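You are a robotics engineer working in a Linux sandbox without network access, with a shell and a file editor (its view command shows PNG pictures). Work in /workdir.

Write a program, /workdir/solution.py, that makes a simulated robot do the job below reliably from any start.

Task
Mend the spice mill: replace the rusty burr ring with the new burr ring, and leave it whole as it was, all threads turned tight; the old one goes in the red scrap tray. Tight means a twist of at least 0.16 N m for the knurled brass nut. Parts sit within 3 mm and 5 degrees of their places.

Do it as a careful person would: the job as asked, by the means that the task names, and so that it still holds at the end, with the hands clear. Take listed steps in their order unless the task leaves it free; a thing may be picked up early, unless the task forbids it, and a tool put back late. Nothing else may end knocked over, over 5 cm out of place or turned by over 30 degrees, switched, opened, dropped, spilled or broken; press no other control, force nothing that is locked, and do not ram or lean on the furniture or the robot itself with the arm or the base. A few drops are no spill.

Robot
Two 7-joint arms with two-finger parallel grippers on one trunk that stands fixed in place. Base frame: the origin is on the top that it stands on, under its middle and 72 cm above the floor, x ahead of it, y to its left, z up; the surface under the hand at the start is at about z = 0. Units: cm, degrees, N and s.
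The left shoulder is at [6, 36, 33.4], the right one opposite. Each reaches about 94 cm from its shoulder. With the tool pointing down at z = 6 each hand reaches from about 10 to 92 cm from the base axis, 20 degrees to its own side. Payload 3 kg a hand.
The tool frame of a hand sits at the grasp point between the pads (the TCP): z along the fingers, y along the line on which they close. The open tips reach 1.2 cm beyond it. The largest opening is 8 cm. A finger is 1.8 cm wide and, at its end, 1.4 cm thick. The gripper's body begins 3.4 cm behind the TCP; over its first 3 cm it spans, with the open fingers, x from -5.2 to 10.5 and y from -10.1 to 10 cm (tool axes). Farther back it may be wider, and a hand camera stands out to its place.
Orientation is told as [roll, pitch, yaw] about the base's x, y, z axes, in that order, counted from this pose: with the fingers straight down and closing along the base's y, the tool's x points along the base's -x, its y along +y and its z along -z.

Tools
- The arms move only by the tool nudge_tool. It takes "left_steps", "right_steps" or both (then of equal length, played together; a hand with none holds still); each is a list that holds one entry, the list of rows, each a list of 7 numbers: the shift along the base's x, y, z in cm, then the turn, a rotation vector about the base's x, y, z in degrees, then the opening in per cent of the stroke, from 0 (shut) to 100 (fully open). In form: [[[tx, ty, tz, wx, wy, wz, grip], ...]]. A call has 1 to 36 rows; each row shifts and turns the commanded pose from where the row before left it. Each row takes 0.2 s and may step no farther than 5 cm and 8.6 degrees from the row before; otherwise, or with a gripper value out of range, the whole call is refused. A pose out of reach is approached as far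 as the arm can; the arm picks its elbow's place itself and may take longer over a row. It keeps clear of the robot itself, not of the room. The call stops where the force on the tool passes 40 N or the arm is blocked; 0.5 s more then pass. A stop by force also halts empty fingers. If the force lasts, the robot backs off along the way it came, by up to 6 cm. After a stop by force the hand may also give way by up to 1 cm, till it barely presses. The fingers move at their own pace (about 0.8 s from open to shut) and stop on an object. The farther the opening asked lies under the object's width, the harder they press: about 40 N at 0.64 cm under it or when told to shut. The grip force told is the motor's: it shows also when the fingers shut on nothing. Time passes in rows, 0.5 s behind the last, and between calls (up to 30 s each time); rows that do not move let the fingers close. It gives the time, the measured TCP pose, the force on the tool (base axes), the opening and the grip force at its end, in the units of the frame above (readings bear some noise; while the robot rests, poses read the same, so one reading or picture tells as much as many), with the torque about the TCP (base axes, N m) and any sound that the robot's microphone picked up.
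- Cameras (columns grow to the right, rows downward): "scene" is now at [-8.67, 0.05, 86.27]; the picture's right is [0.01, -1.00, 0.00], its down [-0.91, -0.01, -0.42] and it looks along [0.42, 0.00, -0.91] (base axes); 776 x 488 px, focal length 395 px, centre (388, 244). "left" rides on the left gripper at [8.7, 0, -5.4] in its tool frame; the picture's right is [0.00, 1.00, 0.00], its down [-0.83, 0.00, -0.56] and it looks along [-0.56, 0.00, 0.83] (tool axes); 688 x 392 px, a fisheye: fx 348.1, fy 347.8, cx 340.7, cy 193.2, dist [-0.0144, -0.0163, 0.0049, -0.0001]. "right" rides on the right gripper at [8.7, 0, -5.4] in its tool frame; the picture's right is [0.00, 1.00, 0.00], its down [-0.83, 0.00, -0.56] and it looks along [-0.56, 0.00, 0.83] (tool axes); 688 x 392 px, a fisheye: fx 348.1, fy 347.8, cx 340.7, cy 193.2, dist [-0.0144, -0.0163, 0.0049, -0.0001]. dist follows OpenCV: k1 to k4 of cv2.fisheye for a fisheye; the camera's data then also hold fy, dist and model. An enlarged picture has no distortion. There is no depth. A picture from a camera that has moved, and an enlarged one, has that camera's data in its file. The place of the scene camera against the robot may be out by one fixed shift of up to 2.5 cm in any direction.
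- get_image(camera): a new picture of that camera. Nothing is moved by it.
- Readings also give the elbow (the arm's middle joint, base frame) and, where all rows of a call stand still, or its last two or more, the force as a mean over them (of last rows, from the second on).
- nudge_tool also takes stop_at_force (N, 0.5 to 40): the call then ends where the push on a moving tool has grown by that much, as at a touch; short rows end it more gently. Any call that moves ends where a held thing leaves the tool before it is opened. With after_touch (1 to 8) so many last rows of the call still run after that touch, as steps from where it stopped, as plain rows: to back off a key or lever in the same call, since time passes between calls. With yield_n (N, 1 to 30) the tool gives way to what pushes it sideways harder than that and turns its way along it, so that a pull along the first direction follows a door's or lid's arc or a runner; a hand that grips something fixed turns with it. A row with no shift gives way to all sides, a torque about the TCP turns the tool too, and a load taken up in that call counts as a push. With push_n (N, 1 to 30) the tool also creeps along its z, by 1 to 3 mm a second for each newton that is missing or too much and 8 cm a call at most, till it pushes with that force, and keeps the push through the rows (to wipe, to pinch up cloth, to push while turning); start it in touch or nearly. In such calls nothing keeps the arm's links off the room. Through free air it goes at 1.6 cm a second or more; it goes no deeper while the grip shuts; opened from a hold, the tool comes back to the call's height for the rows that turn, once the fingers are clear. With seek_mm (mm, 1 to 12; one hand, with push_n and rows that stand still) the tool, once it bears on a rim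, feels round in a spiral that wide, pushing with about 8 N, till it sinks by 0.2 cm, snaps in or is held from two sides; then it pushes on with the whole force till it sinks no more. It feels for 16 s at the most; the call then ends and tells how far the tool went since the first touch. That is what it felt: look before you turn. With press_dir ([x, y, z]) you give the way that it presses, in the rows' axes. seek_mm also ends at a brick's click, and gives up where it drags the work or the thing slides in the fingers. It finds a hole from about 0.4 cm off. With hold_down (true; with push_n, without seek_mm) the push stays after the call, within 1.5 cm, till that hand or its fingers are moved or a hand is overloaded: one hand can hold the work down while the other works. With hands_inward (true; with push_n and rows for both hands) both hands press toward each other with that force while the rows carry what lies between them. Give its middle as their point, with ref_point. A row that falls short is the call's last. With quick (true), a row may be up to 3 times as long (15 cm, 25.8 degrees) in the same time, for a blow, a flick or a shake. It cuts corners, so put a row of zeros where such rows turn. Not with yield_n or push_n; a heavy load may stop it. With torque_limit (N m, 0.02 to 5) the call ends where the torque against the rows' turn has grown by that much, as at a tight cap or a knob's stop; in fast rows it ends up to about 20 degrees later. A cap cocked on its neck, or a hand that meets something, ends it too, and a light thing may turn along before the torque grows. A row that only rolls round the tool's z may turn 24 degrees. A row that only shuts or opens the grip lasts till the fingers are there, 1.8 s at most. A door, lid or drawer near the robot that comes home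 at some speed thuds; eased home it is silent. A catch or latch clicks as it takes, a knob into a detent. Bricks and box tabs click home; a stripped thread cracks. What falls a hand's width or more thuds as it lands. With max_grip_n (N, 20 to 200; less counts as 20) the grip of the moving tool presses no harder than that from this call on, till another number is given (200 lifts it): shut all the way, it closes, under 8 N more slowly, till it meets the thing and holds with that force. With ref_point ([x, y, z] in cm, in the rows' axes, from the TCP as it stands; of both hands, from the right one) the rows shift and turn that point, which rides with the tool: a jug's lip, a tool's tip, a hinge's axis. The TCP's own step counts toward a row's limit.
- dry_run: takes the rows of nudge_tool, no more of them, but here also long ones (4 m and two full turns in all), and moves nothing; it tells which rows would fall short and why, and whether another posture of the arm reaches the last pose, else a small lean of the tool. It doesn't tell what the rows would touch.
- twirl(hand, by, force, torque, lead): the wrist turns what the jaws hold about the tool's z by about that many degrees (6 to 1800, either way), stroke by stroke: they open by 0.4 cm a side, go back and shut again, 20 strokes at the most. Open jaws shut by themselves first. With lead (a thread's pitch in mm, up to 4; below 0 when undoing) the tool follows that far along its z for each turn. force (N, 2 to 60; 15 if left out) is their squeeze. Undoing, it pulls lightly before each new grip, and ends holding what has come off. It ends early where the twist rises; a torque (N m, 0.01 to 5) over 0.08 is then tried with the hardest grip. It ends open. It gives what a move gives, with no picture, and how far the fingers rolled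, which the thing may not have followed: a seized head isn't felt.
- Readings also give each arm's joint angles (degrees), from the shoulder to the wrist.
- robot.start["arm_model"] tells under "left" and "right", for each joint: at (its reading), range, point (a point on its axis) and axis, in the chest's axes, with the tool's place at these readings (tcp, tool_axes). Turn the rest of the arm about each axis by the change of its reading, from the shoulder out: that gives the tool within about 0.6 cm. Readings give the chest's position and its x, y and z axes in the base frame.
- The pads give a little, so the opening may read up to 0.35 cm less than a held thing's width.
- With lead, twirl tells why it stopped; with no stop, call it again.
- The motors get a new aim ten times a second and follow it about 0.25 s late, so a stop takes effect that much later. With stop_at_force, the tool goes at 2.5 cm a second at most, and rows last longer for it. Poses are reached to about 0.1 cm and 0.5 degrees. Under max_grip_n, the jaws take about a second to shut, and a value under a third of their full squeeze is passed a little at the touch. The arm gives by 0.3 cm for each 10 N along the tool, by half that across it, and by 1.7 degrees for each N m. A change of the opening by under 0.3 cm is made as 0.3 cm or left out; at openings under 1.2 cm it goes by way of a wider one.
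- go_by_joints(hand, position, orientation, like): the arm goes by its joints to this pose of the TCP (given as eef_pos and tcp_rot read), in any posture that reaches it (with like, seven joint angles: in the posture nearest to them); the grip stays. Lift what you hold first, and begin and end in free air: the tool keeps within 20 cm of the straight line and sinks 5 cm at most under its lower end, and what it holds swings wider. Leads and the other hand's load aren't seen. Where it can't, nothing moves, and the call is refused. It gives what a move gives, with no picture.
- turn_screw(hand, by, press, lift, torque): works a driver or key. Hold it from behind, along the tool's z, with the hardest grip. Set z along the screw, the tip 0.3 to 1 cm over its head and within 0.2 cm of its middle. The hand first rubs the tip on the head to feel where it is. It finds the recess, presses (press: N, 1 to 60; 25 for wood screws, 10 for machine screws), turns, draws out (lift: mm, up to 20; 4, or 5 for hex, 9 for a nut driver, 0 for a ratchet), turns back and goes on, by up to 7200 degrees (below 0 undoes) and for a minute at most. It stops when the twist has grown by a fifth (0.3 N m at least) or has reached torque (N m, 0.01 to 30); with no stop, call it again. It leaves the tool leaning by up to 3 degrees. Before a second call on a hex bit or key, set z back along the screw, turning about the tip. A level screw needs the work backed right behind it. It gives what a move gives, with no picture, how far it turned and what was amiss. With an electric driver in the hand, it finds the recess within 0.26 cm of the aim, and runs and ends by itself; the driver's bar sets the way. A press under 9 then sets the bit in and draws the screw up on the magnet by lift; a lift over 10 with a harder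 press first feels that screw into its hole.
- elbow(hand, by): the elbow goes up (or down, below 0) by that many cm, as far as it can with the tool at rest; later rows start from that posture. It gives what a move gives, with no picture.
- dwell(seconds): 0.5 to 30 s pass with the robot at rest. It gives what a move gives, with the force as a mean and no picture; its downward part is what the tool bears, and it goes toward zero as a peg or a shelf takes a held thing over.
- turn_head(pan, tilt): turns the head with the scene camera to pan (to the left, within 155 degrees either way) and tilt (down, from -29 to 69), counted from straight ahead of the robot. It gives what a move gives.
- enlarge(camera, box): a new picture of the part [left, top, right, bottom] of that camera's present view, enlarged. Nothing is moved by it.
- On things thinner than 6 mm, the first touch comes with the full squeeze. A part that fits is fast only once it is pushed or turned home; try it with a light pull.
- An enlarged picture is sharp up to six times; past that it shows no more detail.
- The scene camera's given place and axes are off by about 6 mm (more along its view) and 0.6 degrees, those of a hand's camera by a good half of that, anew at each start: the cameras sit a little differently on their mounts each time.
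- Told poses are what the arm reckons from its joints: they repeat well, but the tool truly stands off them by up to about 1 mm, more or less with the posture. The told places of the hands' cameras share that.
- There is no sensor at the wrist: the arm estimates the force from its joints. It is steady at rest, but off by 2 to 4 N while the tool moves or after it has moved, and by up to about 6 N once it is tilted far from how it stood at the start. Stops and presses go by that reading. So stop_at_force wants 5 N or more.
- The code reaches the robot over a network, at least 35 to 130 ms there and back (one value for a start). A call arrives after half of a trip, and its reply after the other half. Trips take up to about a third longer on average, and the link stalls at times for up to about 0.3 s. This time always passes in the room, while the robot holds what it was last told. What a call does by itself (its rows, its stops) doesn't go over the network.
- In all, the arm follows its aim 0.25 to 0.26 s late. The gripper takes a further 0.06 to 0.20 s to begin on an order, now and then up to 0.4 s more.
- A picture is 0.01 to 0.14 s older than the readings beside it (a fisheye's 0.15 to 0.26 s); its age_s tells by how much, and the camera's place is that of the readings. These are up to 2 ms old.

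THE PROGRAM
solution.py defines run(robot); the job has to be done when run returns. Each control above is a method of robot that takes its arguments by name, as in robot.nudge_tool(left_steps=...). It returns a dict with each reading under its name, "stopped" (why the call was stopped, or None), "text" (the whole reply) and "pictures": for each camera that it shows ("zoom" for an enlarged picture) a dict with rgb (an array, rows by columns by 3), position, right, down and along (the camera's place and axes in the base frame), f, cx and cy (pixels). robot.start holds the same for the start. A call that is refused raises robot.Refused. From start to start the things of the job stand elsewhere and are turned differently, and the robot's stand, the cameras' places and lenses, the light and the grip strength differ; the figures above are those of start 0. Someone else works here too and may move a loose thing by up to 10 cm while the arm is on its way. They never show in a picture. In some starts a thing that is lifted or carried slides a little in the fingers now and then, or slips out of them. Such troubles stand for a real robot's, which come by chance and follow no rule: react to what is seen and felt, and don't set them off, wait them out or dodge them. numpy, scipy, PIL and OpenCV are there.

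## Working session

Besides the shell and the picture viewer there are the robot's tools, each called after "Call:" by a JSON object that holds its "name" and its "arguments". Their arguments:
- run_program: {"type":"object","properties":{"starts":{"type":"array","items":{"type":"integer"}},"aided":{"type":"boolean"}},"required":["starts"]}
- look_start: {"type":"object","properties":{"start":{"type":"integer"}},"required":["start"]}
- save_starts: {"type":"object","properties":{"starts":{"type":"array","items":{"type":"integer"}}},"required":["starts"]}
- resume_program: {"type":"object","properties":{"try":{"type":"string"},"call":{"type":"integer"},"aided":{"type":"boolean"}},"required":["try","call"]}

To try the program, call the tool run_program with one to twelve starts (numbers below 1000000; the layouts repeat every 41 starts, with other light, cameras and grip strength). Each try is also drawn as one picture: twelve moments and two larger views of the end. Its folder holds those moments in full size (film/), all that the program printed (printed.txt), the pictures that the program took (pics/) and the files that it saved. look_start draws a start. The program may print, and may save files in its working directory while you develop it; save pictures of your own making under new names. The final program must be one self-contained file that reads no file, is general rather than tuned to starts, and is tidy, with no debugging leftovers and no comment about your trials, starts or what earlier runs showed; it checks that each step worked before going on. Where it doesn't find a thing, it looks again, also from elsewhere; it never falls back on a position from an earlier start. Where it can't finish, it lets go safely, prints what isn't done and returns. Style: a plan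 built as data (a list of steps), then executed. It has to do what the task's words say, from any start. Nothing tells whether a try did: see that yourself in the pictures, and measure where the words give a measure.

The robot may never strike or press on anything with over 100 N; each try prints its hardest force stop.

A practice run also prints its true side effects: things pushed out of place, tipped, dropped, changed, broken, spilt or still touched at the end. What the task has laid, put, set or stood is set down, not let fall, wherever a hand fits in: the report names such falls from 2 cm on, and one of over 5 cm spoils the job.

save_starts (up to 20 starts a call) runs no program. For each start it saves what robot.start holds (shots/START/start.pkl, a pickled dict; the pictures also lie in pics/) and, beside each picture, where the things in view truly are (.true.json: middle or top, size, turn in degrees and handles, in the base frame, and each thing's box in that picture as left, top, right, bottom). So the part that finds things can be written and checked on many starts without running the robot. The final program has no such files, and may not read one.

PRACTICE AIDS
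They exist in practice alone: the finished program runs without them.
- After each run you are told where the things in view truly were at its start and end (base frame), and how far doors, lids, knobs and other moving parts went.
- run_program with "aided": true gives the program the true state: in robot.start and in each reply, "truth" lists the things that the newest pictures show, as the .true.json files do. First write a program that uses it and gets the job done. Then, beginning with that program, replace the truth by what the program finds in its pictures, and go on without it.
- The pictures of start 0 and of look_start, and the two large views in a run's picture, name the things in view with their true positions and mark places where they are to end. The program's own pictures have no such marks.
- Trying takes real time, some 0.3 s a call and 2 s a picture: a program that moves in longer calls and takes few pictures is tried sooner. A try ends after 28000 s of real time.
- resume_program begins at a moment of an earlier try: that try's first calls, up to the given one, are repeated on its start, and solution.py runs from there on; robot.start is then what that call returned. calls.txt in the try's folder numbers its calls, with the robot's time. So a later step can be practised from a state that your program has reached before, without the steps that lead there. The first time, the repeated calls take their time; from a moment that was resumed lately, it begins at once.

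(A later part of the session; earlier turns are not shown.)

```bash
cd /workdir && ls && wc -l src/*.py && cat src/p5.py
```

```text
body.py
build.sh
dev.py
drops.py
e1.py
e2.py
e3.py
e4.py
e5.py
ed.py
harness.py
hooks.py
ld.py
lg.sh
lib.py
m0.pkl
mock.py
mock.txt
mock2.sh
mont.py
mounts.pkl
pics
r119_9.pkl
rect.py
runs
shots
solution.py
src
src_v1
src_v2
src_v3
start0
t1.py
t10.py
t11.py
t12.py
t13.py
t14.py
t15.py
t16.py
t17.py
t18.py
t19.py
t2.py
t20.py
t21.py
t22.py
t23.py
t24.py
t25.py
t26.py
t27.py
t28.py
t29.py
t3.py
t30.py
t31.py
t4.py
t40.py
t41.py
t42.py
t43.py
t44.py
t45.py
t46.py
t47.py
t48.py
t49.py
t5.py
t50.py
t51.py
t52.py
t53.py
t54.py
t55.py
t6.py
t7.py
t8.py
t9.py
tab.py
tri.py
yawcurves.pkl
  221 src/p0.py
   47 src/p1.py
  395 src/p2.py
  178 src/p3.py
  193 src/p4.py
  746 src/p5.py
 1780 total

# ------------------------------------------------------------------ the parts

@dataclass(eq=False)
class Grip(Pose):
    """A pose of the TCP in a part's frame, and the part's width between the jaws."""
    width: float = 0.0


def grips(width, height, tilts, yaws, aside=0.0):
    """Grips at that height on a part that stands upright, or as low as the table lets the hand."""
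    return [Grip(np.array([aside, 0, max(height, least_height(tool_axes(0, tilt)))]), tool_axes(yaw, tilt), width)
            for tilt in tilts for yaw in yaws]


def rest(shape, tipped_by):
    """The pose of a shape that is tipped by this rotation vector and lies on the table, over the origin."""
    axes = turn(tipped_by)
    return Pose(np.r_[-(axes @ shape.ball()[0])[:2], -(shape.cloud() @ axes[2]).min()], axes)


@dataclass(eq=False)
class Part:
    name: str
    shape: Shape
    level: float            # the height of its foot in the mill
    entry: float            # how far above that level its close fit begins
    grips: list             # those that suit the work on the mill
    handles: list           # more grips, good for carrying only
    waist: Grip             # where it is taken when it has tipped over
    tips: tuple = ([0, 90, 0], [0, 180, 0])     # the ways in which it may tip over
    marks: tuple = ()       # more rims, which tell its two ends apart
    period: int = 0         # the turn after which it looks the same; 0 if it is round
    thread: float = 0.0     # how far above its level it sinks no more without being turned
    sag: float = 12.0       # how far it may lean in the fingers and still be put in
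    pose: Pose = None       # where it stands; in the mill's frame while it is on the mill
    on_mill: bool = False
    fitted: bool = False    # it is home in the mill, and tight if it has a thread
    astray: bool = False
    trail: list = field(default_factory=list)   # where it went missing, then the false leads

    @property
    def tipped(self):
        return self.pose.lean > 25

    @property
    def site(self):
        """The name of the thing that a hand comes close to when it takes the part."""
        return "mill" if self.on_mill else self.name

    def seats(self):
        """The poses, in the mill's frame, in which it belongs there."""
        return [Pose(UP * self.level, spin(yaw)) for yaw in range(0, 360, self.period or 360)]

    def go_astray(self, pose):
        self.astray = True
        self.trail.append(pose)

    def righting_grips(self):
        """Grips on the tipped part, and for each the degrees by which the wrist cannot set it upright."""
        axis, waist, choices = self.pose.axes[:, 2], self.pose.apply(self.waist.place), []
        for yaw in heading(axis) + np.arange(0, 360, 30 if axis[2] < -0.95 else 180):
            for tilt in np.linspace(*TILTS, 5):
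                axes = tool_axes(yaw, tilt)
                place = waist - axes[:, 2] * max(0.4, 0.7 * self.waist.width - 3)
                tool = self.pose.inverse() @ Pose(place, axes).raised(max(0, least_height(axes) - place[2]))
                choices.append(Grip(tool.place, tool.axes, self.waist.width))
        tilts = np.array([righting_tilt(grip.inverse()) for grip in choices])
        return choices, np.abs(tilts - np.clip(tilts, *TILTS))


def make_parts():
    around, fine, slants = np.arange(0, 360, 30), np.arange(7.5, 360, 15), [-28, -14, 0, 22, 45, 55]
    across = np.arange(-24, 25, 12)
    # The shaft stands too tall for a hand that comes from above, so a ring is taken at a slant,
    # with one of its lugs in the camera's sight.
    ring = dict(shape=RING, level=9.0, entry=1.0, period=180,
                grips=grips(4.12, 2.5, [45], lattice([90, 270], np.arange(-37.5, 38, 15)).sum(1)),
                handles=grips(4.12, 2.4, slants, fine), waist=Grip(UP * 1.2, width=4.12))
    parts = [Part("new ring", **ring), Part("rusty ring", **ring),
             Part("hopper", HOPPER, 9.0, 1.0, grips(5.73, 5.3, [0], around),
                  grips(5.73, 5.0, [-30, 0, 30, 55], around), Grip(UP * 2.65, width=5.73),
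                  marks=((2.56, 0), (2.88, 0), (2.93, 0.65), (1.65, 2.27), (1.65, 2.58), (2.56, 3.54), (2.95, 4.8))),
             Part("crank", CRANK, 14.8, 1.4, grips(2.52, 1.4, [0], across),
                  grips(2.52, 1.5, slants, [*across, *across + 180]) + grips(2.2, 2.9, slants, around, 7.55),
                  Grip(np.array([7.55, 0, 2.5]), width=2.2), tips=([82, 0, 0], [-82, 0, 0]), period=360, sag=25),
             Part("nut", NUT, 16.2, 1.2, grips(2.62, 1.4, [0], around),
                  grips(2.62, 1.4, slants, fine), Grip(UP * 0.95, width=2.62),
                  marks=((0.4, 0), (0.87, 0), (0.87, 0.4)), thread=0.55)]
    for part in parts[1:]:
        part.pose, part.on_mill, part.fitted = part.seats()[0], True, True
    return {part.name: part for part in parts}


# -------------------------------------------------------------------- the job

FAINT = 0.28        # the share of its edges at which a thing counts as seen just where it is known to be,
SURE = 0.42         # near where it is expected,
CERTAIN = 0.5       # and anywhere else
AWKWARD = 3.5       # the cost of a posture above which a part is better handed on
PITCH_MM = 1.0      # of the nut's thread
THREAD_TURNS = 5    # the nut takes more than these to come down on the crank
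TIGHT = 0.26        # N m; well above the 0.16 asked for, well below what strips the thread
ATTEMPTS = 8


class Job:
    """What is known about the things on the table, and the steps of the work."""

    def __init__(self, robot):
        self.link = Link(robot)
        self.scene = Camera(self.link, "scene")
        self.hands = [Hand(self.link, name) for name in ("left", "right")]
        self.body = [*MAST, *(hand.arm.base for hand in self.hands)]
        self.parts = make_parts()
        self.mill = self.tray = self.leaflet = None
        self.bare, self.walls = np.zeros(MAP.shape[:2], bool), []
        self.worker = None      # the hand that has measured the mill where it now stands
        self.outlook = 0        # how often the cameras have been given other places

    # ---- what stands where

    def mill_shape(self):
        shape = MILL
        for part in self.parts.values():
            if part.on_mill and part.shape is not RING:
                shape = shape.topped(part.shape, part.pose.place[2])
        return shape

    def where(self, part):
        return self.mill @ part.pose if part.on_mill else part.pose

    def holder(self, part):
        return next((hand for hand in self.hands if hand.load is part), None)

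    def other(self, hand):
        return next(other for other in self.hands if other is not hand)

    def in_tray(self, pose):
        return bool(self.tray) and (np.abs(self.tray.local(pose.place)[:2]) < TRAY_HALF - 1.5).all()

    def standing(self, pose):
        """The pose of a part that stands there, on the table or in the tray."""
        return Pose.upright(*pose.place[:2], TRAY_FLOOR * self.in_tray(pose), pose.yaw)

    def things(self, *left_out):
        """The (shape, pose) pairs of all that stands on the table, but for those named."""
        things = {name: (part.shape, part.pose) for name, part in self.parts.items()
                  if not (part.on_mill or part.astray or self.holder(part))}
        things.update(mill=(self.mill_shape(), self.mill), tray=(TRAY, self.tray), leaflet=(LEAFLET, self.leaflet))
        return [thing for name, thing in things.items() if thing[1] and name not in left_out]

    def fixtures(self, hand):
        return [*MAST, *self.walls, *self.other(hand).arm.obstacle(self.other(hand).home)]

    # ---- ways

    def landings(self, hand, goals, site):
        """The costs and postures of coming down on the goals; the hand may come close to the thing named as site."""
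        costs, postures = hand.arm.landings(goals, self.fixtures(hand) + self.things(site),
                                            [TABLE, *self.things()], hand.bulk())
        for posture in hand.barred:
            costs[np.abs(postures - posture).max(1) < 12] += 20
        return costs, postures

    def grip_costs(self, hand, poses, choices, site):
        """For each pose of a part (rows) and each grip (columns): the cost of having the hand there."""
        goals = [pose @ grip for pose in poses for grip in choices]
        return self.landings(hand, goals, site)[0].reshape(len(poses), -1)

    def pick_costs(self, hand, part, choices):
        return self.grip_costs(hand, [self.where(part)], choices, part.site)[0]

    def seat_costs(self, hand, part):
        return self.grip_costs(hand, [self.mill @ seat for seat in part.seats()], part.grips, "mill").min(0)

    def tray_places(self):
        return [self.tray @ Pose(UP * TRAY_FLOOR, spin(yaw)) for yaw in range(0, 360, 15)]

    def tray_costs(self, hand, choices):
        return self.grip_costs(hand, self.tray_places(), choices, "tray").min(0)

    def travel(self, hand, posture, goal=None):
        hand.rise()
        *stops, last = hand.arm.route(hand.joints, posture, [TABLE, *self.fixtures(hand), *self.things()], hand.bulk())
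        for stop in stops:
            hand.swing(stop)
        hand.swing(last, goal)

    def go_home(self, hand):
        if not hand.at_home:
            self.travel(hand, hand.home)

    def approach(self, hand, goals, site, onward=0):
        """Takes the hand above the handiest of the goals and returns that one's index; `onward` adds to their costs."""
        self.go_home(self.other(hand))
        for _ in range(3):
            costs, postures = self.landings(hand, goals, site)
            costs = costs + onward + np.abs(postures - hand.joints).max(1) / 200
            best = int(np.argmin(costs))
            if np.isinf(costs[best]):
                break
            hand.landing = postures[best]
            try:
                self.travel(hand, hand.landing, goals[best].raised(LIFT))
            except OutOfReach as trouble:
                print(f"Trying another posture: {trouble}")
                hand.barred.append(hand.landing)
            else:
                hand.hover = hand.pose.place[2]
                return best
        raise OutOfReach(f"the {hand.name} hand cannot get at the {site}")

    # ---- looking

    def cameras_aloft(self):
        """All cameras, with the hands' ones high above the table."""
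        for hand in self.hands:
            self.go_home(hand)
        return [*self.hands, self.scene]

    def look_elsewhere(self, missing):
        """Gives all cameras another outlook for the next try."""
        self.outlook += 1
        away = (-1) ** (self.outlook + 1)
        self.link.call("turn_head", pan=8 * away * self.outlook, tilt=62)
        self.scene.picture()
        for hand in self.hands:
            hand.home = hand.home + away * np.array([-25, 8, 0, 0, 0, -8, 0])
        raise Setback(f"the {missing} is not in sight")

    def outlooks(self, place):
        """Sets of pictures, each with the place that it is aimed at, that show ever more round a place."""
        yield [(hand.picture(), place) for hand in self.hands if not hand.at_home]
        for aims in ([place], place + circle(22, count=6)):
            yield [(camera.close_up(aim + UP * 4, 18), aim) for camera in self.cameras_aloft() for aim in aims]

    def hunt(self, name, last, look, enough=CERTAIN):
        """Looks round the last pose of a thing till `look`, given a picture and its aim, is sure enough."""
        for outlook in self.outlooks(last.place * [1, 1, 0]):
            quality, pose = best_of(look(view, aim) for view, aim in outlook)
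            if quality > enough:
                return pose
        return self.look_elsewhere(name)

    def confirm(self, shape, leads, yaw_span):
        """The pose of a shape, from close-ups of the places in which the cameras seem to show it."""
        for camera, (score, place) in leads:
            if score > 0.2:
                quality, pose = locate(camera.close_up(place + shape.ball()[0], 12), shape, Pose(place), 3.5, yaw_span)
                if quality > SURE:
                    return self.standing(pose)
        return None

    def identify(self, view, part, place, radius, taken=()):
        """How well the picture shows a part near a place, upright or tipped over, and its pose."""
        def in_front(pieces):
            return [piece for piece in pieces if clearance([piece], view.eye[None])]

        others = [*self.things(part.name, "tray"), *in_front(self.body)]
        arms = in_front(piece for hand in self.hands for piece in hand.arm.obstacle(hand.joints))
        floor, taken = self.standing(Pose(place)).place, [*others, *arms, *view.blinds, *taken]
        shape = part.shape if part.shape.limbs else replace(part.shape.round(), rims=[*part.shape.rims, *part.marks])
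        found = [locate(view, part.shape, Pose(floor), radius, part.period / 2, others, taken)]
        for tip in part.tips:
            found += locate_tipped(view, shape, rest(shape, tip), floor, radius, others, taken)
        return max(found, key=lambda result: evidence(view, shape, result[1], others))

    def resting(self, part, seen):
        """The pose of a part that was seen so, brought down on the table or the tray."""
        if seen.lean < 25:
            return self.standing(seen)
        return seen.raised(self.standing(seen).place[2] - seen.apply(part.shape.cloud())[:, 2].min())

    def recover(self, part):
        """Finds a part that has dropped or been moved: on the table, or caught on the mill's shaft."""
        last, false_leads = part.trail[0], [(part.shape, pose) for pose in part.trail[1:]]
        perch = Pose.upright(*self.mill.place[:2], part.level + part.entry / 2, last.yaw)

        def look(view, aim):
            found = [self.identify(view, part, aim, 15, false_leads)]
            if apart(last, self.mill) < 4 and last.place[2] > part.level - 1:
                found.append(locate(view, part.shape, perch, 0.8, part.period / 2, [(MILL, self.mill)], rise=1.0))
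            return best_of(found)

        pose = self.hunt(part.name, last, look)
        part.astray, part.on_mill = False, pose.place[2] > part.level - 1
        part.pose = self.mill.inverse() @ pose if part.on_mill else self.resting(part, pose)
< truncated lines 379-513 >
...ip.width < 0.9:
            self.doubt(part)
            raise Setback(f"the jaws have not closed on the {part.name}")

    def doubt(self, part):
        """Has a part looked for, or the mill measured, anew."""
        if part.fitted:
            self.worker = None
        else:
            part.go_astray(self.where(part))
            part.on_mill = False

    def twirl(self, hand, nut, undone, by, **limit):
        """Turns the nut, which is undone by so many turns; returns why that stopped and the turns made."""
        # The fingertips stay well above the crank, which they would drag round.
        height = nut.level + np.clip(undone * PITCH_MM / 10, 0, nut.thread) + 1.6
        hand.jaws(nut.waist.width + PLAY)
        hand.feel(Pose(self.mill.apply(UP * height), tool_axes(hand.pose.yaw)))
        stopped = hand.do("twirl", hand=hand.name, by=by, force=20, lead=np.sign(by) * PITCH_MM, **limit)
        return stopped, max(abs(self.link.readings["fingers rolled"]) / 360, 0.3)

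    def unscrew(self, hand, nut):
        """Turns the nut off, gently near the thread's end where it may jam, till a light pull lifts it."""
        turns = 0
        while turns < 3 * THREAD_TURNS:
            gently = turns > THREAD_TURNS - 0.5
            if gently:
                stopped, made = self.twirl(hand, nut, turns, -240, torque=0.08)
            else:
                stopped, made = self.twirl(hand, nut, turns, -360 * min(3, THREAD_TURNS - turns))
            turns += made
            if gently or "come off" in stopped:
                hand.jaws(0)
                if not hand.feel(hand.pose.raised(1.5), 0.15):
                    return
        raise Setback("the nut does not come off")

    def set_down(self, hand, target):
        """Lowers the load on to the target, lets go, rises and sees that it stands there."""
        part, goal, leeway = hand.load, target @ hand.hold.inverse(), 0.7 if hand.grip else 1.5
        if hand.feel(goal.raised(leeway + 0.3)):
            raise Setback(f"something is in the way of the {part.name}")
        hand.feel(goal.raised(-min(leeway / 2, goal.place[2] - self.standing(target).place[2] - least_height(goal.axes))), 0.2)
        if hand.held.place[2] - target.place[2] > leeway:
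            raise Setback(f"the {part.name} does not come to rest where it should")
        hand.release()
        part.pose = target
        hand.rise()
        self.sight(hand, part)

    def spots(self, hands):
        """Bare places on the table that suit these hands, the most promising first."""
        roomy = share(self.bare, annulus(1, 7)) > 0.95
        places = MAP[::6, ::6][roomy[::6, ::6]]
        costs = np.linalg.norm(places - self.mill.place, axis=1) / 20 + np.maximum(12 - places[:, 0], 0) / 3
        for hand in hands:
            reach = np.linalg.norm(places - hand.arm.base[1].place, axis=1)
            costs += (np.maximum(np.abs(reach - 52) - 12, 0) / 6) ** 2
        for shape, pose in [*self.things(), *self.walls]:
            costs += crowding(shape.distance(pose.local(places + UP)), 20 if shape is RING else 15, 6)
        costs += crowding(clearance(self.body, places[:, None] + UP), 24, 8)
        while np.isfinite(costs).any():
            place = places[np.argmin(costs)]
            costs[np.linalg.norm(places - place, axis=1) < 7] = np.inf
            yield place

    def park(self, hand, taker=None, choices=(), onward=0):
        """Sets the load down on the table, where the taker can have it by one of these grips."""
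        part, best = hand.load, (np.inf, None, None)
        for tried, place in zip(range(40), self.spots({hand, taker or hand})):
            spots, further = [Pose(place, spin(yaw)) for yaw in range(0, 360, 30)], 0
            costs = self.grip_costs(hand, spots, [hand.stance() @ hand.hold.inverse()], "table")[:, 0]
            if taker and costs.min() < best[0]:
                further = (self.grip_costs(taker, spots, choices, "table") + onward - np.min(onward)).min(1)
            best = min(best, ((costs + further).min(), spots, further), key=lambda option: option[0])
            if best[0] < 0.8 + 0.25 * tried:
                break
        _, spots, further = best
        if not spots:
            raise OutOfReach(f"there is no place for the {part.name}")
        self.bare = self.bare & (np.linalg.norm(MAP - spots[0].place, axis=-1) > 1.5)
        spot = spots[self.approach(hand, [spot @ hand.stance() @ hand.hold.inverse() for spot in spots], "table", further)]
        self.check_hold(hand)
        self.set_down(hand, spot @ hand.stance())

    def handiest(self, part, choices, onward=0):
        """The least cost of taking a part by one of these grips, and the hand that has it."""
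        return min((((self.pick_costs(hand, part, choices) + onward).min(), hand) for hand in self.hands),
                   key=lambda option: option[0])

    def bring(self, hand, part, choices, onward):
        """Gets a part into this hand by one of these grips; if it has tipped or stands badly, by way of the table."""
        if np.isinf(onward).all():
            raise OutOfReach(f"the {hand.name} hand cannot take the {part.name} where it belongs")
        well_placed = part.on_mill
        for _ in range(8):
            holder = self.holder(part)
            if holder is hand and any(grip is hand.grip for grip in choices):
                return
            if holder:
                self.park(holder, hand, choices, onward)
                well_placed = True
            elif part.tipped:
                righting, shortfall = part.righting_grips()
                self.pick(self.handiest(part, righting, shortfall / 5)[1], part, righting, shortfall / 5)
            else:
                direct = 0 if well_placed else (self.pick_costs(hand, part, choices) + onward - onward.min()).min()
                cost, helper = self.handiest(part, part.handles) if direct > AWKWARD else (direct, hand)
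                if direct > cost + AWKWARD / 2:
                    self.pick(helper, part, part.handles)
                else:
                    self.pick(hand, part, choices, onward)
        raise Setback(f"the {part.name} will not stand upright")

    def insert(self, hand, seat):
        """Lowers the load into its seat, feeling for the fit."""
        part = hand.load
        if hand.feel((seat @ hand.hold.inverse()).raised(part.entry + 1.2)):
            raise Setback(f"the {part.name} does not pass the shaft")
        self.check_hold(hand)
        home = seat.place[2] + part.thread
        for yaw in (0, 2.5, -2.5, 5, -5) if part.period else (0, 0):
            goal = seat @ Pose.upright(0, 0, 0, yaw) @ hand.hold.inverse()
            hand.feel(goal.raised(part.entry + 0.3))
            if not hand.feel(goal.raised(-0.9), 0.2):
                raise Setback(f"the {part.name} meets no seat")
            if hand.held.place[2] - home < 0.2:
                return
            if "sank" in hand.rows(np.zeros(6), 3, push_n=8, seek_mm=3, press_dir=-UP) and hand.held.place[2] - home < 0.35:
                return
        raise Setback(f"the {part.name} does not go home")

    def tighten(self, hand, nut):
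        """Turns the nut, which sits on the start of its thread, down till it is tight."""
        turns = 0
        while turns < 2 * THREAD_TURNS:
            stopped, made = self.twirl(hand, nut, THREAD_TURNS + 0.5 - turns, 1080, torque=TIGHT)
            turns += made
            if "torque asked for" in stopped:
                if turns < THREAD_TURNS:
                    raise Setback("the nut binds before it is down")
                return
        raise Setback("the nut does not draw tight")

    # ---- the steps

    def raise_hands(self):
        """Takes the hands up, and finds where their cameras sit."""
        for hand in self.hands:
            hand.jaws(STROKE)
            hand.swing(hand.home)
            hand.mount = mount_from_fingers(hand.picture())

    def survey(self):
        sights = [(camera, Overhead(camera.picture())) for camera in self.cameras_aloft()]
        overheads, ring = [overhead for _, overhead in sights], self.parts["new ring"]
        self.bare = self.bare | bare_table(overheads)
        if not self.bare.any():
            self.look_elsewhere("table")
        sides = table_sides(self.bare)
        self.walls = [(WALL, Pose(way * (reach + 8 * (abs(way @ sides[0][0]) < 0.5)),
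                                  spin(heading(way)))) for way, reach in sides[1:]]
        inside = np.all([MAP @ way < reach + 1 for way, reach in sides], 0)
        self.leaflet = self.leaflet or spot_leaflet(overheads, self.bare, inside)
        score, tray = best_of(map(spot_tray, overheads))
        self.tray = self.tray or (tray if score > 0.3 else None)
        self.mill = self.mill or self.confirm(
            self.mill_shape(), [(camera, peak(spot_mill(overhead, self.bare))) for camera, overhead in sights], 180)
        ring.pose = ring.pose or self.confirm(
            RING, [(camera, peak(spot_ring(overhead, inside))) for camera, overhead in sights], 90)
        found = {"mill": self.mill, ring.name: ring.pose, "tray": self.tray, "leaflet": self.leaflet or self.outlook > 1}
        for name in found:
            if not found[name]:
                self.look_elsewhere(name)
        for hand in self.hands:
            # An idle arm that faces the mill leaves the most room round it.
            hand.home[0] = hand.arm.bearing(self.mill.place)

    def mill_hand(self):
        """The hand that works on the mill; it is chosen, and the mill measured, if that is still to do."""
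        def efforts():
            return {hand: sum(min(self.seat_costs(hand, part).min(), 50) for part in list(self.parts.values())[1:])
                    for hand in self.hands}

        costs = None if self.worker else efforts()
        while not self.worker:
            hand = min(costs, key=costs.get)
            self.gauge(hand)
            costs = efforts()
            if costs[hand] < min(costs.values()) + AWKWARD:
                self.worker = hand
        return self.worker

    def take_off(self, name):
        part = self.parts[name]
        if part.on_mill:
            self.pick(self.mill_hand(), part, part.grips)
        if self.holder(part):
            self.park(self.holder(part))

    def over_tray(self, hand):
        """Takes the load above the tray and returns its place there."""
        places = self.tray_places()
        return places[self.approach(hand, [place @ hand.hold.inverse() for place in places], "tray")]

    def scrap(self, name):
        part = self.parts[name]
        if part.on_mill:
            self.pick(self.mill_hand(), part, part.grips)
        hand = self.holder(part)
        if not hand and self.in_tray(part.pose):
            return
        if not hand or self.tray_costs(hand, [hand.hold.inverse()])[0] > AWKWARD:
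            costs = {hand: self.tray_costs(hand, part.handles) for hand in self.hands}
            hand = min(costs, key=lambda hand: costs[hand].min())
            self.bring(hand, part, part.handles, costs[hand])
        self.over_tray(hand)
        self.sight_tray()
        place = self.over_tray(hand)
        self.check_hold(hand)
        self.set_down(hand, place)
        self.sight_tray()
        if not self.in_tray(part.pose):
            raise Setback(f"the {name} is not in the tray")

    def put_on(self, name):
        part, hand = self.parts[name], self.mill_hand()
        if not part.fitted:
            self.bring(hand, part, part.grips, self.seat_costs(hand, part))
            seats = part.seats()
            seat = seats[self.approach(hand, [self.mill @ seat @ hand.hold.inverse() for seat in seats], "mill")]
            self.check_hold(hand)
            self.check_mill(hand)
            self.insert(hand, self.mill @ seat)
            hand.release()
            part.pose, part.on_mill = seat.raised(part.thread), True
            if part.thread:
                self.tighten(hand, part)
                hand.jaws(hand.width + PLAY)
            part.pose, part.fitted = seat, True
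            hand.rise()
            self.check_seat(hand, part)

    def check_seat(self, hand, part):
        """Makes sure that a part which the hand has left sits in the mill."""
        pose, (middle, radius) = self.where(part), part.shape.ball()
        view = hand.close_up(pose.apply(middle), radius + 1.5)
        quality, seen = locate(view, part.shape, pose, 0.5, others=[(MILL, self.mill)], rise=0.5)
        if quality < SURE or abs(seen.place[2] - pose.place[2]) > 0.6:
            part.on_mill = part.fitted = False
            part.go_astray(pose)
            raise Setback(f"the {part.name} does not sit in the mill")

    def withdraw(self):
        self.cameras_aloft()

    # ---- trouble

    def settle(self):
        """Clears up after a setback: empty hands open, all hands rise, and lost parts are looked for."""
        for hand in self.hands:
            if not hand.load and hand.opening == 0 and hand.gap > 0.5:
                hand.jaws(hand.gap + PLAY)
            hand.rise()
        for part in self.parts.values():
            if part.astray:
                self.recover(part)

    def let_go(self):
        """Sets down whatever the hands hold."""
        for hand in self.hands:
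            if hand.load:
                self.park(hand)


PLAN = [
    ("raise the hands", Job.raise_hands),
    ("find the mill, the new ring and the tray", Job.survey),
    ("measure the mill", Job.mill_hand),
    ("unscrew the nut", Job.take_off, "nut"),
    ("take off the crank", Job.take_off, "crank"),
    ("take off the hopper", Job.take_off, "hopper"),
    ("put the rusty ring in the scrap tray", Job.scrap, "rusty ring"),
    ("put the new ring in the mill", Job.put_on, "new ring"),
    ("put the hopper back", Job.put_on, "hopper"),
    ("put the crank back", Job.put_on, "crank"),
    ("screw the nut on tight", Job.put_on, "nut"),
    ("take the hands away", Job.withdraw),
]
RETREAT = [
    ("set down what is held", Job.let_go),
    ("take the hands away", Job.withdraw),
]


def attempt(job, title, action, *arguments):
    """Runs a step until it has worked, and tells whether it has."""
    for _ in range(ATTEMPTS):
        try:
            job.settle()
            action(job, *arguments)
            return True
        except Setback as setback:
            print(f"{title}: {setback}")
    return False


def give_up(job, steps):
    """Stops looking for lost parts, retreats and tells what is left undone."""
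    for part in job.parts.values():
        if part.astray:
            part.astray, part.pose = False, None
    for step in RETREAT:
        attempt(job, *step)
    print("Not done:", "; ".join(title for title, *_ in steps))


def run(robot):
    job = Job(robot)
    for done, step in enumerate(PLAN):
        if not attempt(job, *step):
            give_up(job, PLAN[done:])
            return
    print("The mill is mended.")
```

```bash
cd /workdir && cat src/p4.py
```

```text
# ---------------------------------------------------------- cameras and hands

STROKE = 8.0    # the jaws' widest opening
PLAY = 1.9      # by this much they open wider than a part
TOUCH = 7.0     # the push at which a feeling move ends
TILTS = -28, 45     # so far a hand may lean either way with its fingers down on the table


def righting_tilt(hold):
    """The hand's tilt at which a part that it holds so is upright."""
    return np.degrees(np.arctan2(hold.axes[0, 2], -hold.axes[2, 2]))


class Link:
    """The robot and its latest readings."""

    def __init__(self, robot):
        self.robot, self.readings = robot, dict(robot.start)

    def call(self, control, **arguments):
        arguments = {key: np.asarray(value).tolist() for key, value in arguments.items()}
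        try:
            reply = getattr(self.robot, control)(**arguments)
        except self.robot.Refused as refusal:
            raise OutOfReach(f"{control} was refused: {refusal}") from refusal
        self.readings.update(reply)
        return reply


class Camera:
    """The scene camera, and what the hands' cameras share with it."""

    pose, mount = ORIGIN, None

    def __init__(self, link, name):
        self.link, self.name = link, name
        self.latest = View(link.readings["pictures"][name], self.pose)

    def blinds(self):
        return []

    def picture(self):
        self.link.call("dwell", seconds=0.5)
        shot = self.link.call("get_image", camera=self.name)["pictures"][self.name]
        self.latest = View(shot, self.pose, self.mount, self.blinds())
        return self.latest

    def close_up(self, point, radius):
        """An enlarged picture of what lies within that radius of a point."""
        whole = View(self.latest.shot, self.pose, self.mount)
        half = np.clip(radius * whole.pixels_per_cm(point), 45, whole.size.min() / 2 - 1)
        middle = np.clip(whole.project(point), half, whole.size - half)
        self.link.call("dwell", seconds=0.5)
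        reply = self.link.call("enlarge", camera=self.name, box=np.r_[middle - half, middle + half].astype(int))
        return View(reply["pictures"]["zoom"], self.pose, self.mount, self.blinds())


class Hand(Camera):
    """A gripper with its arm, its camera and the part that it holds."""

    def __init__(self, link, name):
        super().__init__(link, name)
        self.arm, self.mount, self.opening = Arm(link.readings, name), self.latest.mount, self.gap
        self.home = np.array([self.arm.bearing(self.pose.place), -20, 0, 75, 0, 147, 0])
        self.load = self.hold = None    # the part held, and its pose in the tool's frame
        self.grip = None                # how it was taken, as long as it still sits so
        self.width = 0.0                # of the load between the jaws
        self.hover = None               # the height from which the hand has come down
        self.landing = self.home        # the posture in which it was to come down
        self.barred = []                # landing postures that have not worked

    def reading(self, name):
        return np.array(self.link.readings[f"{self.name}_{name}"], float)

    @property
    def pose(self):
        return Pose(self.reading("eef_pos"),
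                    Rotation.from_euler("xyz", self.reading("tcp_rot"), degrees=True).as_matrix() @ TOOL_DOWN)

    @property
    def joints(self):
        return self.reading("joint angles")

    @property
    def gap(self):
        return float(self.reading("finger_gap"))

    @property
    def at_home(self):
        return np.abs(self.joints - self.home).max() < 8

    @property
    def held(self):
        """The pose of the load."""
        return self.pose @ self.hold

    def blinds(self):
        return [(fingers(self.gap), self.pose)] + ([(self.load.shape, self.held)] if self.load else [])

    def bulk(self):
        """Points on the hand and its load, in the tool's frame."""
        return np.vstack([HAND.cloud(), self.hold.apply(self.load.shape.cloud())]) if self.load else HAND.cloud()

    def stance(self):
        """The pose in which the load can be set down at the origin: upright, or as nearly so as the hand may lean."""
        tilt = righting_tilt(self.hold)
        if TILTS[0] - 5 < tilt < TILTS[1] + 13:
            return ORIGIN
        tool = Pose(np.zeros(3), tool_axes(0, np.clip(tilt, *TILTS)))
        return tool.raised(max(least_height(tool.axes), -tool.apply(self.bulk())[:, 2].min())) @ self.hold

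    def check_load(self):
        if self.load and self.gap < self.width - 0.6:
            part, self.load = self.load, None
            part.go_astray(self.held)
            raise Setback(f"the {part.name} has slipped out of the fingers")

    def do(self, control, **arguments):
        """Runs a control and returns why it stopped, if it did."""
        self.check_load()
        stopped = self.link.call(control, **arguments)["stopped"]
        self.check_load()
        return stopped or ""

    def rows(self, step, count, **options):
        rows = [[*step, 100 * self.opening / STROKE]] * count
        return self.do("nudge_tool", **{f"{self.name}_steps": [rows]}, **options)

    def jaws(self, opening):
        self.opening = min(opening, STROKE)
        self.rows(np.zeros(6), 1)

    def wide_view(self, point, radius):
        """A close-up for which the empty jaws open wide, where they hide least."""
        opening = self.opening
        self.jaws(STROKE)
        view = self.close_up(point, radius)
        self.jaws(opening)
        return view

    def release(self):
        self.check_load()
        self.load = None
        self.jaws(self.width + PLAY)

    def move(self, goal, pace=2.0, **options):
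        """Takes the TCP straight to the goal, by `pace` cm a row, and returns why it stopped, if it did."""
        here = self.pose
        step = np.r_[goal.place - here.place, Rotation.from_matrix(goal.axes @ here.axes.T).as_rotvec(degrees=True)]
        count = min(36, 1 + int(max(np.linalg.norm(step[:3]) / pace, np.linalg.norm(step[3:]) / 4)))
        return self.rows(step / count, count, **options)

    def feel(self, goal, pace=0.5):
        """Moves towards the goal and tells whether something was in the way."""
        stopped = self.move(goal, pace, stop_at_force=TOUCH)
        if not stopped and np.linalg.norm(self.pose.place - goal.place) > 1:
            self.barred.append(self.landing)
            raise OutOfReach(f"the {self.name} hand falls short")
        return bool(stopped)

    def rise(self):
        """Goes straight back up to the height from which the hand came down."""
        if self.hover is not None:
            missing = self.hover - self.pose.place[2]
            if missing > 0.5 and self.move(self.pose.raised(missing), 1.5):
                raise Setback("the hand is held back on its way up")

    def swing(self, posture, goal=None):
        """Goes straight to a posture by the joints; `goal` is the TCP's exact pose there."""
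        self.hover = None
        for joints, pose in self.legs(posture, goal, 70):
            angles = Rotation.from_matrix(pose.axes @ TOOL_DOWN).as_euler("xyz", degrees=True)
            try:
                stopped = self.do("go_by_joints", hand=self.name, position=pose.place, orientation=angles, like=joints)
            except OutOfReach:
                stopped = self.glide(joints, pose)
            if stopped:
                raise OutOfReach(f"the {self.name} arm was stopped: {stopped}")

    def glide(self, posture, goal):
        """Follows the way of a swing with the TCP, which the robot allows closer to its own body."""
        for _, pose in self.legs(posture, goal, 15):
            stopped = self.move(pose, 3.0)
            if stopped or np.linalg.norm(self.pose.place - pose.place) > 1 or twist(self.pose, pose) > 5:
                return stopped or "it falls short"
        return ""

    def legs(self, posture, goal, stride):
        """The postures and poses on the way to a posture, at most `stride` degrees apart."""
        count = 1 + int(np.abs((posture - self.joints) * [1, 1, 1, 1, 1, 1, 0.25]).max() / stride)
        legs = [(joints, self.arm.tool(joints)) for joints in np.linspace(self.joints, posture, count + 1)[1:]]
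        return [*legs[:-1], (posture, goal or legs[-1][1])]
```

```bash
cd /workdir && sed -n 280,425p src/p5.py
```

```text
        def look(view, aim):
            found = [self.identify(view, part, aim, 15, false_leads)]
            if apart(last, self.mill) < 4 and last.place[2] > part.level - 1:
                found.append(locate(view, part.shape, perch, 0.8, part.period / 2, [(MILL, self.mill)], rise=1.0))
            return best_of(found)

        pose = self.hunt(part.name, last, look)
        part.astray, part.on_mill = False, pose.place[2] > part.level - 1
        part.pose = self.mill.inverse() @ pose if part.on_mill else self.resting(part, pose)

    def sight(self, hand, part):
        """Measures a part that rests under the hand, off the mill."""
        believed, (middle, radius) = part.pose, part.shape.ball()
        view = hand.wide_view(believed.apply(middle), radius + 2.5)
        if part.trail or believed.lean > 1:
            quality, seen = self.identify(view, part, believed.apply(middle), 2 + radius)
        else:
            quality, seen = locate(view, part.shape, believed, 3, part.period / 2, self.things(part.name, "tray"))
        if quality < SURE:
            part.go_astray(believed)
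            raise Setback(f"the {part.name} is not where it was")
        part.pose, part.trail = self.resting(part, seen), []
        if not part.tipped:
            part.pose.axes = spin(believed.yaw + (wrap(seen.yaw - believed.yaw, part.period) if part.period else 0))

    def sight_mill(self, hand, yaw_span=0):
        """The pose of the mill under the hand; if it is gone from there, it is looked for and the step begun anew."""
        shape = self.mill_shape()
        quality, seen = locate(hand.close_up(self.mill.apply(UP * 8), 10), shape, self.mill, 3, yaw_span)
        if quality < (FAINT if quality and apart(seen, self.mill) < 0.35 else SURE):
            self.worker = None
            self.mill = self.standing(self.hunt(
                "mill", self.mill, lambda view, aim: locate(view, shape, Pose(aim, self.mill.axes), 13), SURE))
            raise Setback("the mill is not where it was")
        return self.standing(seen)

    def sight_tray(self):
        self.tray = self.hunt("tray", self.tray, lambda view, _: spot_tray(Overhead(view)), 0.22)

    def check_mill(self, hand):
        """Makes sure that the mill still stands as it was measured; its crank tells best how it is turned."""
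        seen = self.sight_mill(hand, 180 * self.parts["crank"].fitted * (not hand.load))
        if apart(seen, self.mill) > 0.35 or twist(seen, self.mill) > 6:
            self.mill, self.worker = seen, None
            raise Setback("the mill has been moved")

    def check_hold(self, hand):
        """Measures how the load sits in the fingers."""
        part = hand.load
        view = hand.close_up(hand.pose.place, hand.width / 2 + 1.3)
        hand.check_load()
        quality, seen = locate_held(view, part.shape, hand.held, 8 * bool(part.period))
        if quality > FAINT:
            hand.hold = hand.pose.inverse() @ seen
        if hand.grip:
            slide = hand.hold @ hand.grip
            if quality < SURE or np.linalg.norm(slide.place) > 0.6 or slide.lean > part.sag:
                hand.grip = None
                raise Setback(f"the {part.name} has slid in the fingers")

    def gauge(self, hand):
        """Fits the mill and the hand camera's mount to pictures from all round."""
        shape = self.mill_shape()
        self.approach(hand, [self.mill @ Pose(UP * 15, tool_axes(yaw)) for yaw in range(0, 360, 15)], "mill")
        self.mill = self.sight_mill(hand, 180 if self.parts["crank"].fitted else 60)
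        place, posture, room = hand.pose.place, hand.joints, self.fixtures(hand) + self.things("mill")

        def rolled(roll):
            joints = np.r_[posture[:6], roll]
            return joints, Pose(place, tool_axes(hand.arm.tool(joints).yaw))

        def limit(way):
            roll, middle = posture[6], (hand.arm.low[6] + hand.arm.high[6]) / 2
            while (abs(roll + way - middle) < max(125, abs(roll - middle))
                   and clearance(room, rolled(roll + way)[1].apply(hand.bulk())) > 2.5):
                roll += way
            return roll

        views = []
        for roll in np.linspace(*sorted(map(limit, (-10, 10)), key=lambda roll: abs(roll - posture[6])), 4):
            hand.swing(*rolled(roll))
            views.append(hand.close_up(self.mill.apply(UP * 11), 8))
        sightings = [locate(view, shape, self.mill, 1.2)[1] or self.mill for view in views]
        self.mill = self.standing(Pose(np.mean([pose.place for pose in sightings], 0), self.mill.axes))
        for reach in (0.4, 0.1):
            self.mill, mount = fit(views, shape, self.mill, (1, 1, 0, 0, 0, 3), (), (0.2,) * 3 + (0.4,) * 3, reach)
        if min(match(view, shape, self.mill) for view in views) < SURE:
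            raise Setback("the mill does not look as it should")
        hand.mount = mount

    # ---- handling

    def pick(self, hand, part, choices, onward=0):
        """Takes a part by the handiest of these grips and lifts it."""
        hand.jaws(choices[0].width + PLAY)
        for _ in range(3):
            believed = self.where(part)
            try:
                grip = choices[self.approach(hand, [believed @ grip for grip in choices], part.site, onward)]
            except OutOfReach:
                if part.trail:      # it has been seen from afar only, perhaps wrongly
                    self.doubt(part)
                raise
            if part.on_mill:
                self.check_mill(hand)
            else:
                self.sight(hand, part)
            pose = self.where(part)
            if abs(pose.lean - believed.lean) > 25:
                raise Setback(f"the {part.name} lies otherwise than it seemed")
            if apart(pose @ grip, believed @ grip) < 1 and twist(pose, believed) < 6:
                break
        else:
            raise Setback(f"the {part.name} does not keep its place")
        try:
            self.close_on(hand, part, grip)
        except Setback:
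            hand.barred.append(hand.landing)
            raise
        if part.thread and part.on_mill:
            self.unscrew(hand, part)
        part.on_mill, part.fitted, part.trail = False, False, []
        hand.load, hand.grip, hand.hold, hand.width = part, grip, grip.inverse(), grip.width
        hand.rise()
        self.check_hold(hand)

    def close_on(self, hand, part, grip):
        """Comes down on a part, has a last look at it and shuts the jaws."""
        pose, others = self.where(part), [(MILL, self.mill)]
        if hand.feel((pose @ grip).raised(0.8)):
            raise Setback(f"something is in the way to the {part.name}")
        view = hand.close_up(pose.apply(grip.place), grip.width / 2 + 1.3)
        seen, _ = fit([view], part.shape, pose, (0.3, 0.3, 0.1, 0, 0, 3 * bool(part.period)), others, reach=0.3)
        if match(view, part.shape, seen, others) < FAINT:
            self.doubt(part)
            raise Setback(f"the {part.name} is not between the fingers")
        if not part.fitted:
            pose = seen.raised(pose.place[2] - seen.place[2])
        elif part.shape is RING:
            # The ring's lugs lie in the slots that the next ring has to find.
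            self.mill = Pose(self.mill.place, spin(self.mill.yaw + seen.yaw - pose.yaw))
        hand.feel(pose @ grip, 0.25)
        hand.jaws(0)
        if not -0.3 < hand.gap - grip.width < 0.9:
            self.doubt(part)
            raise Setback(f"the jaws have not closed on the {part.name}")
```

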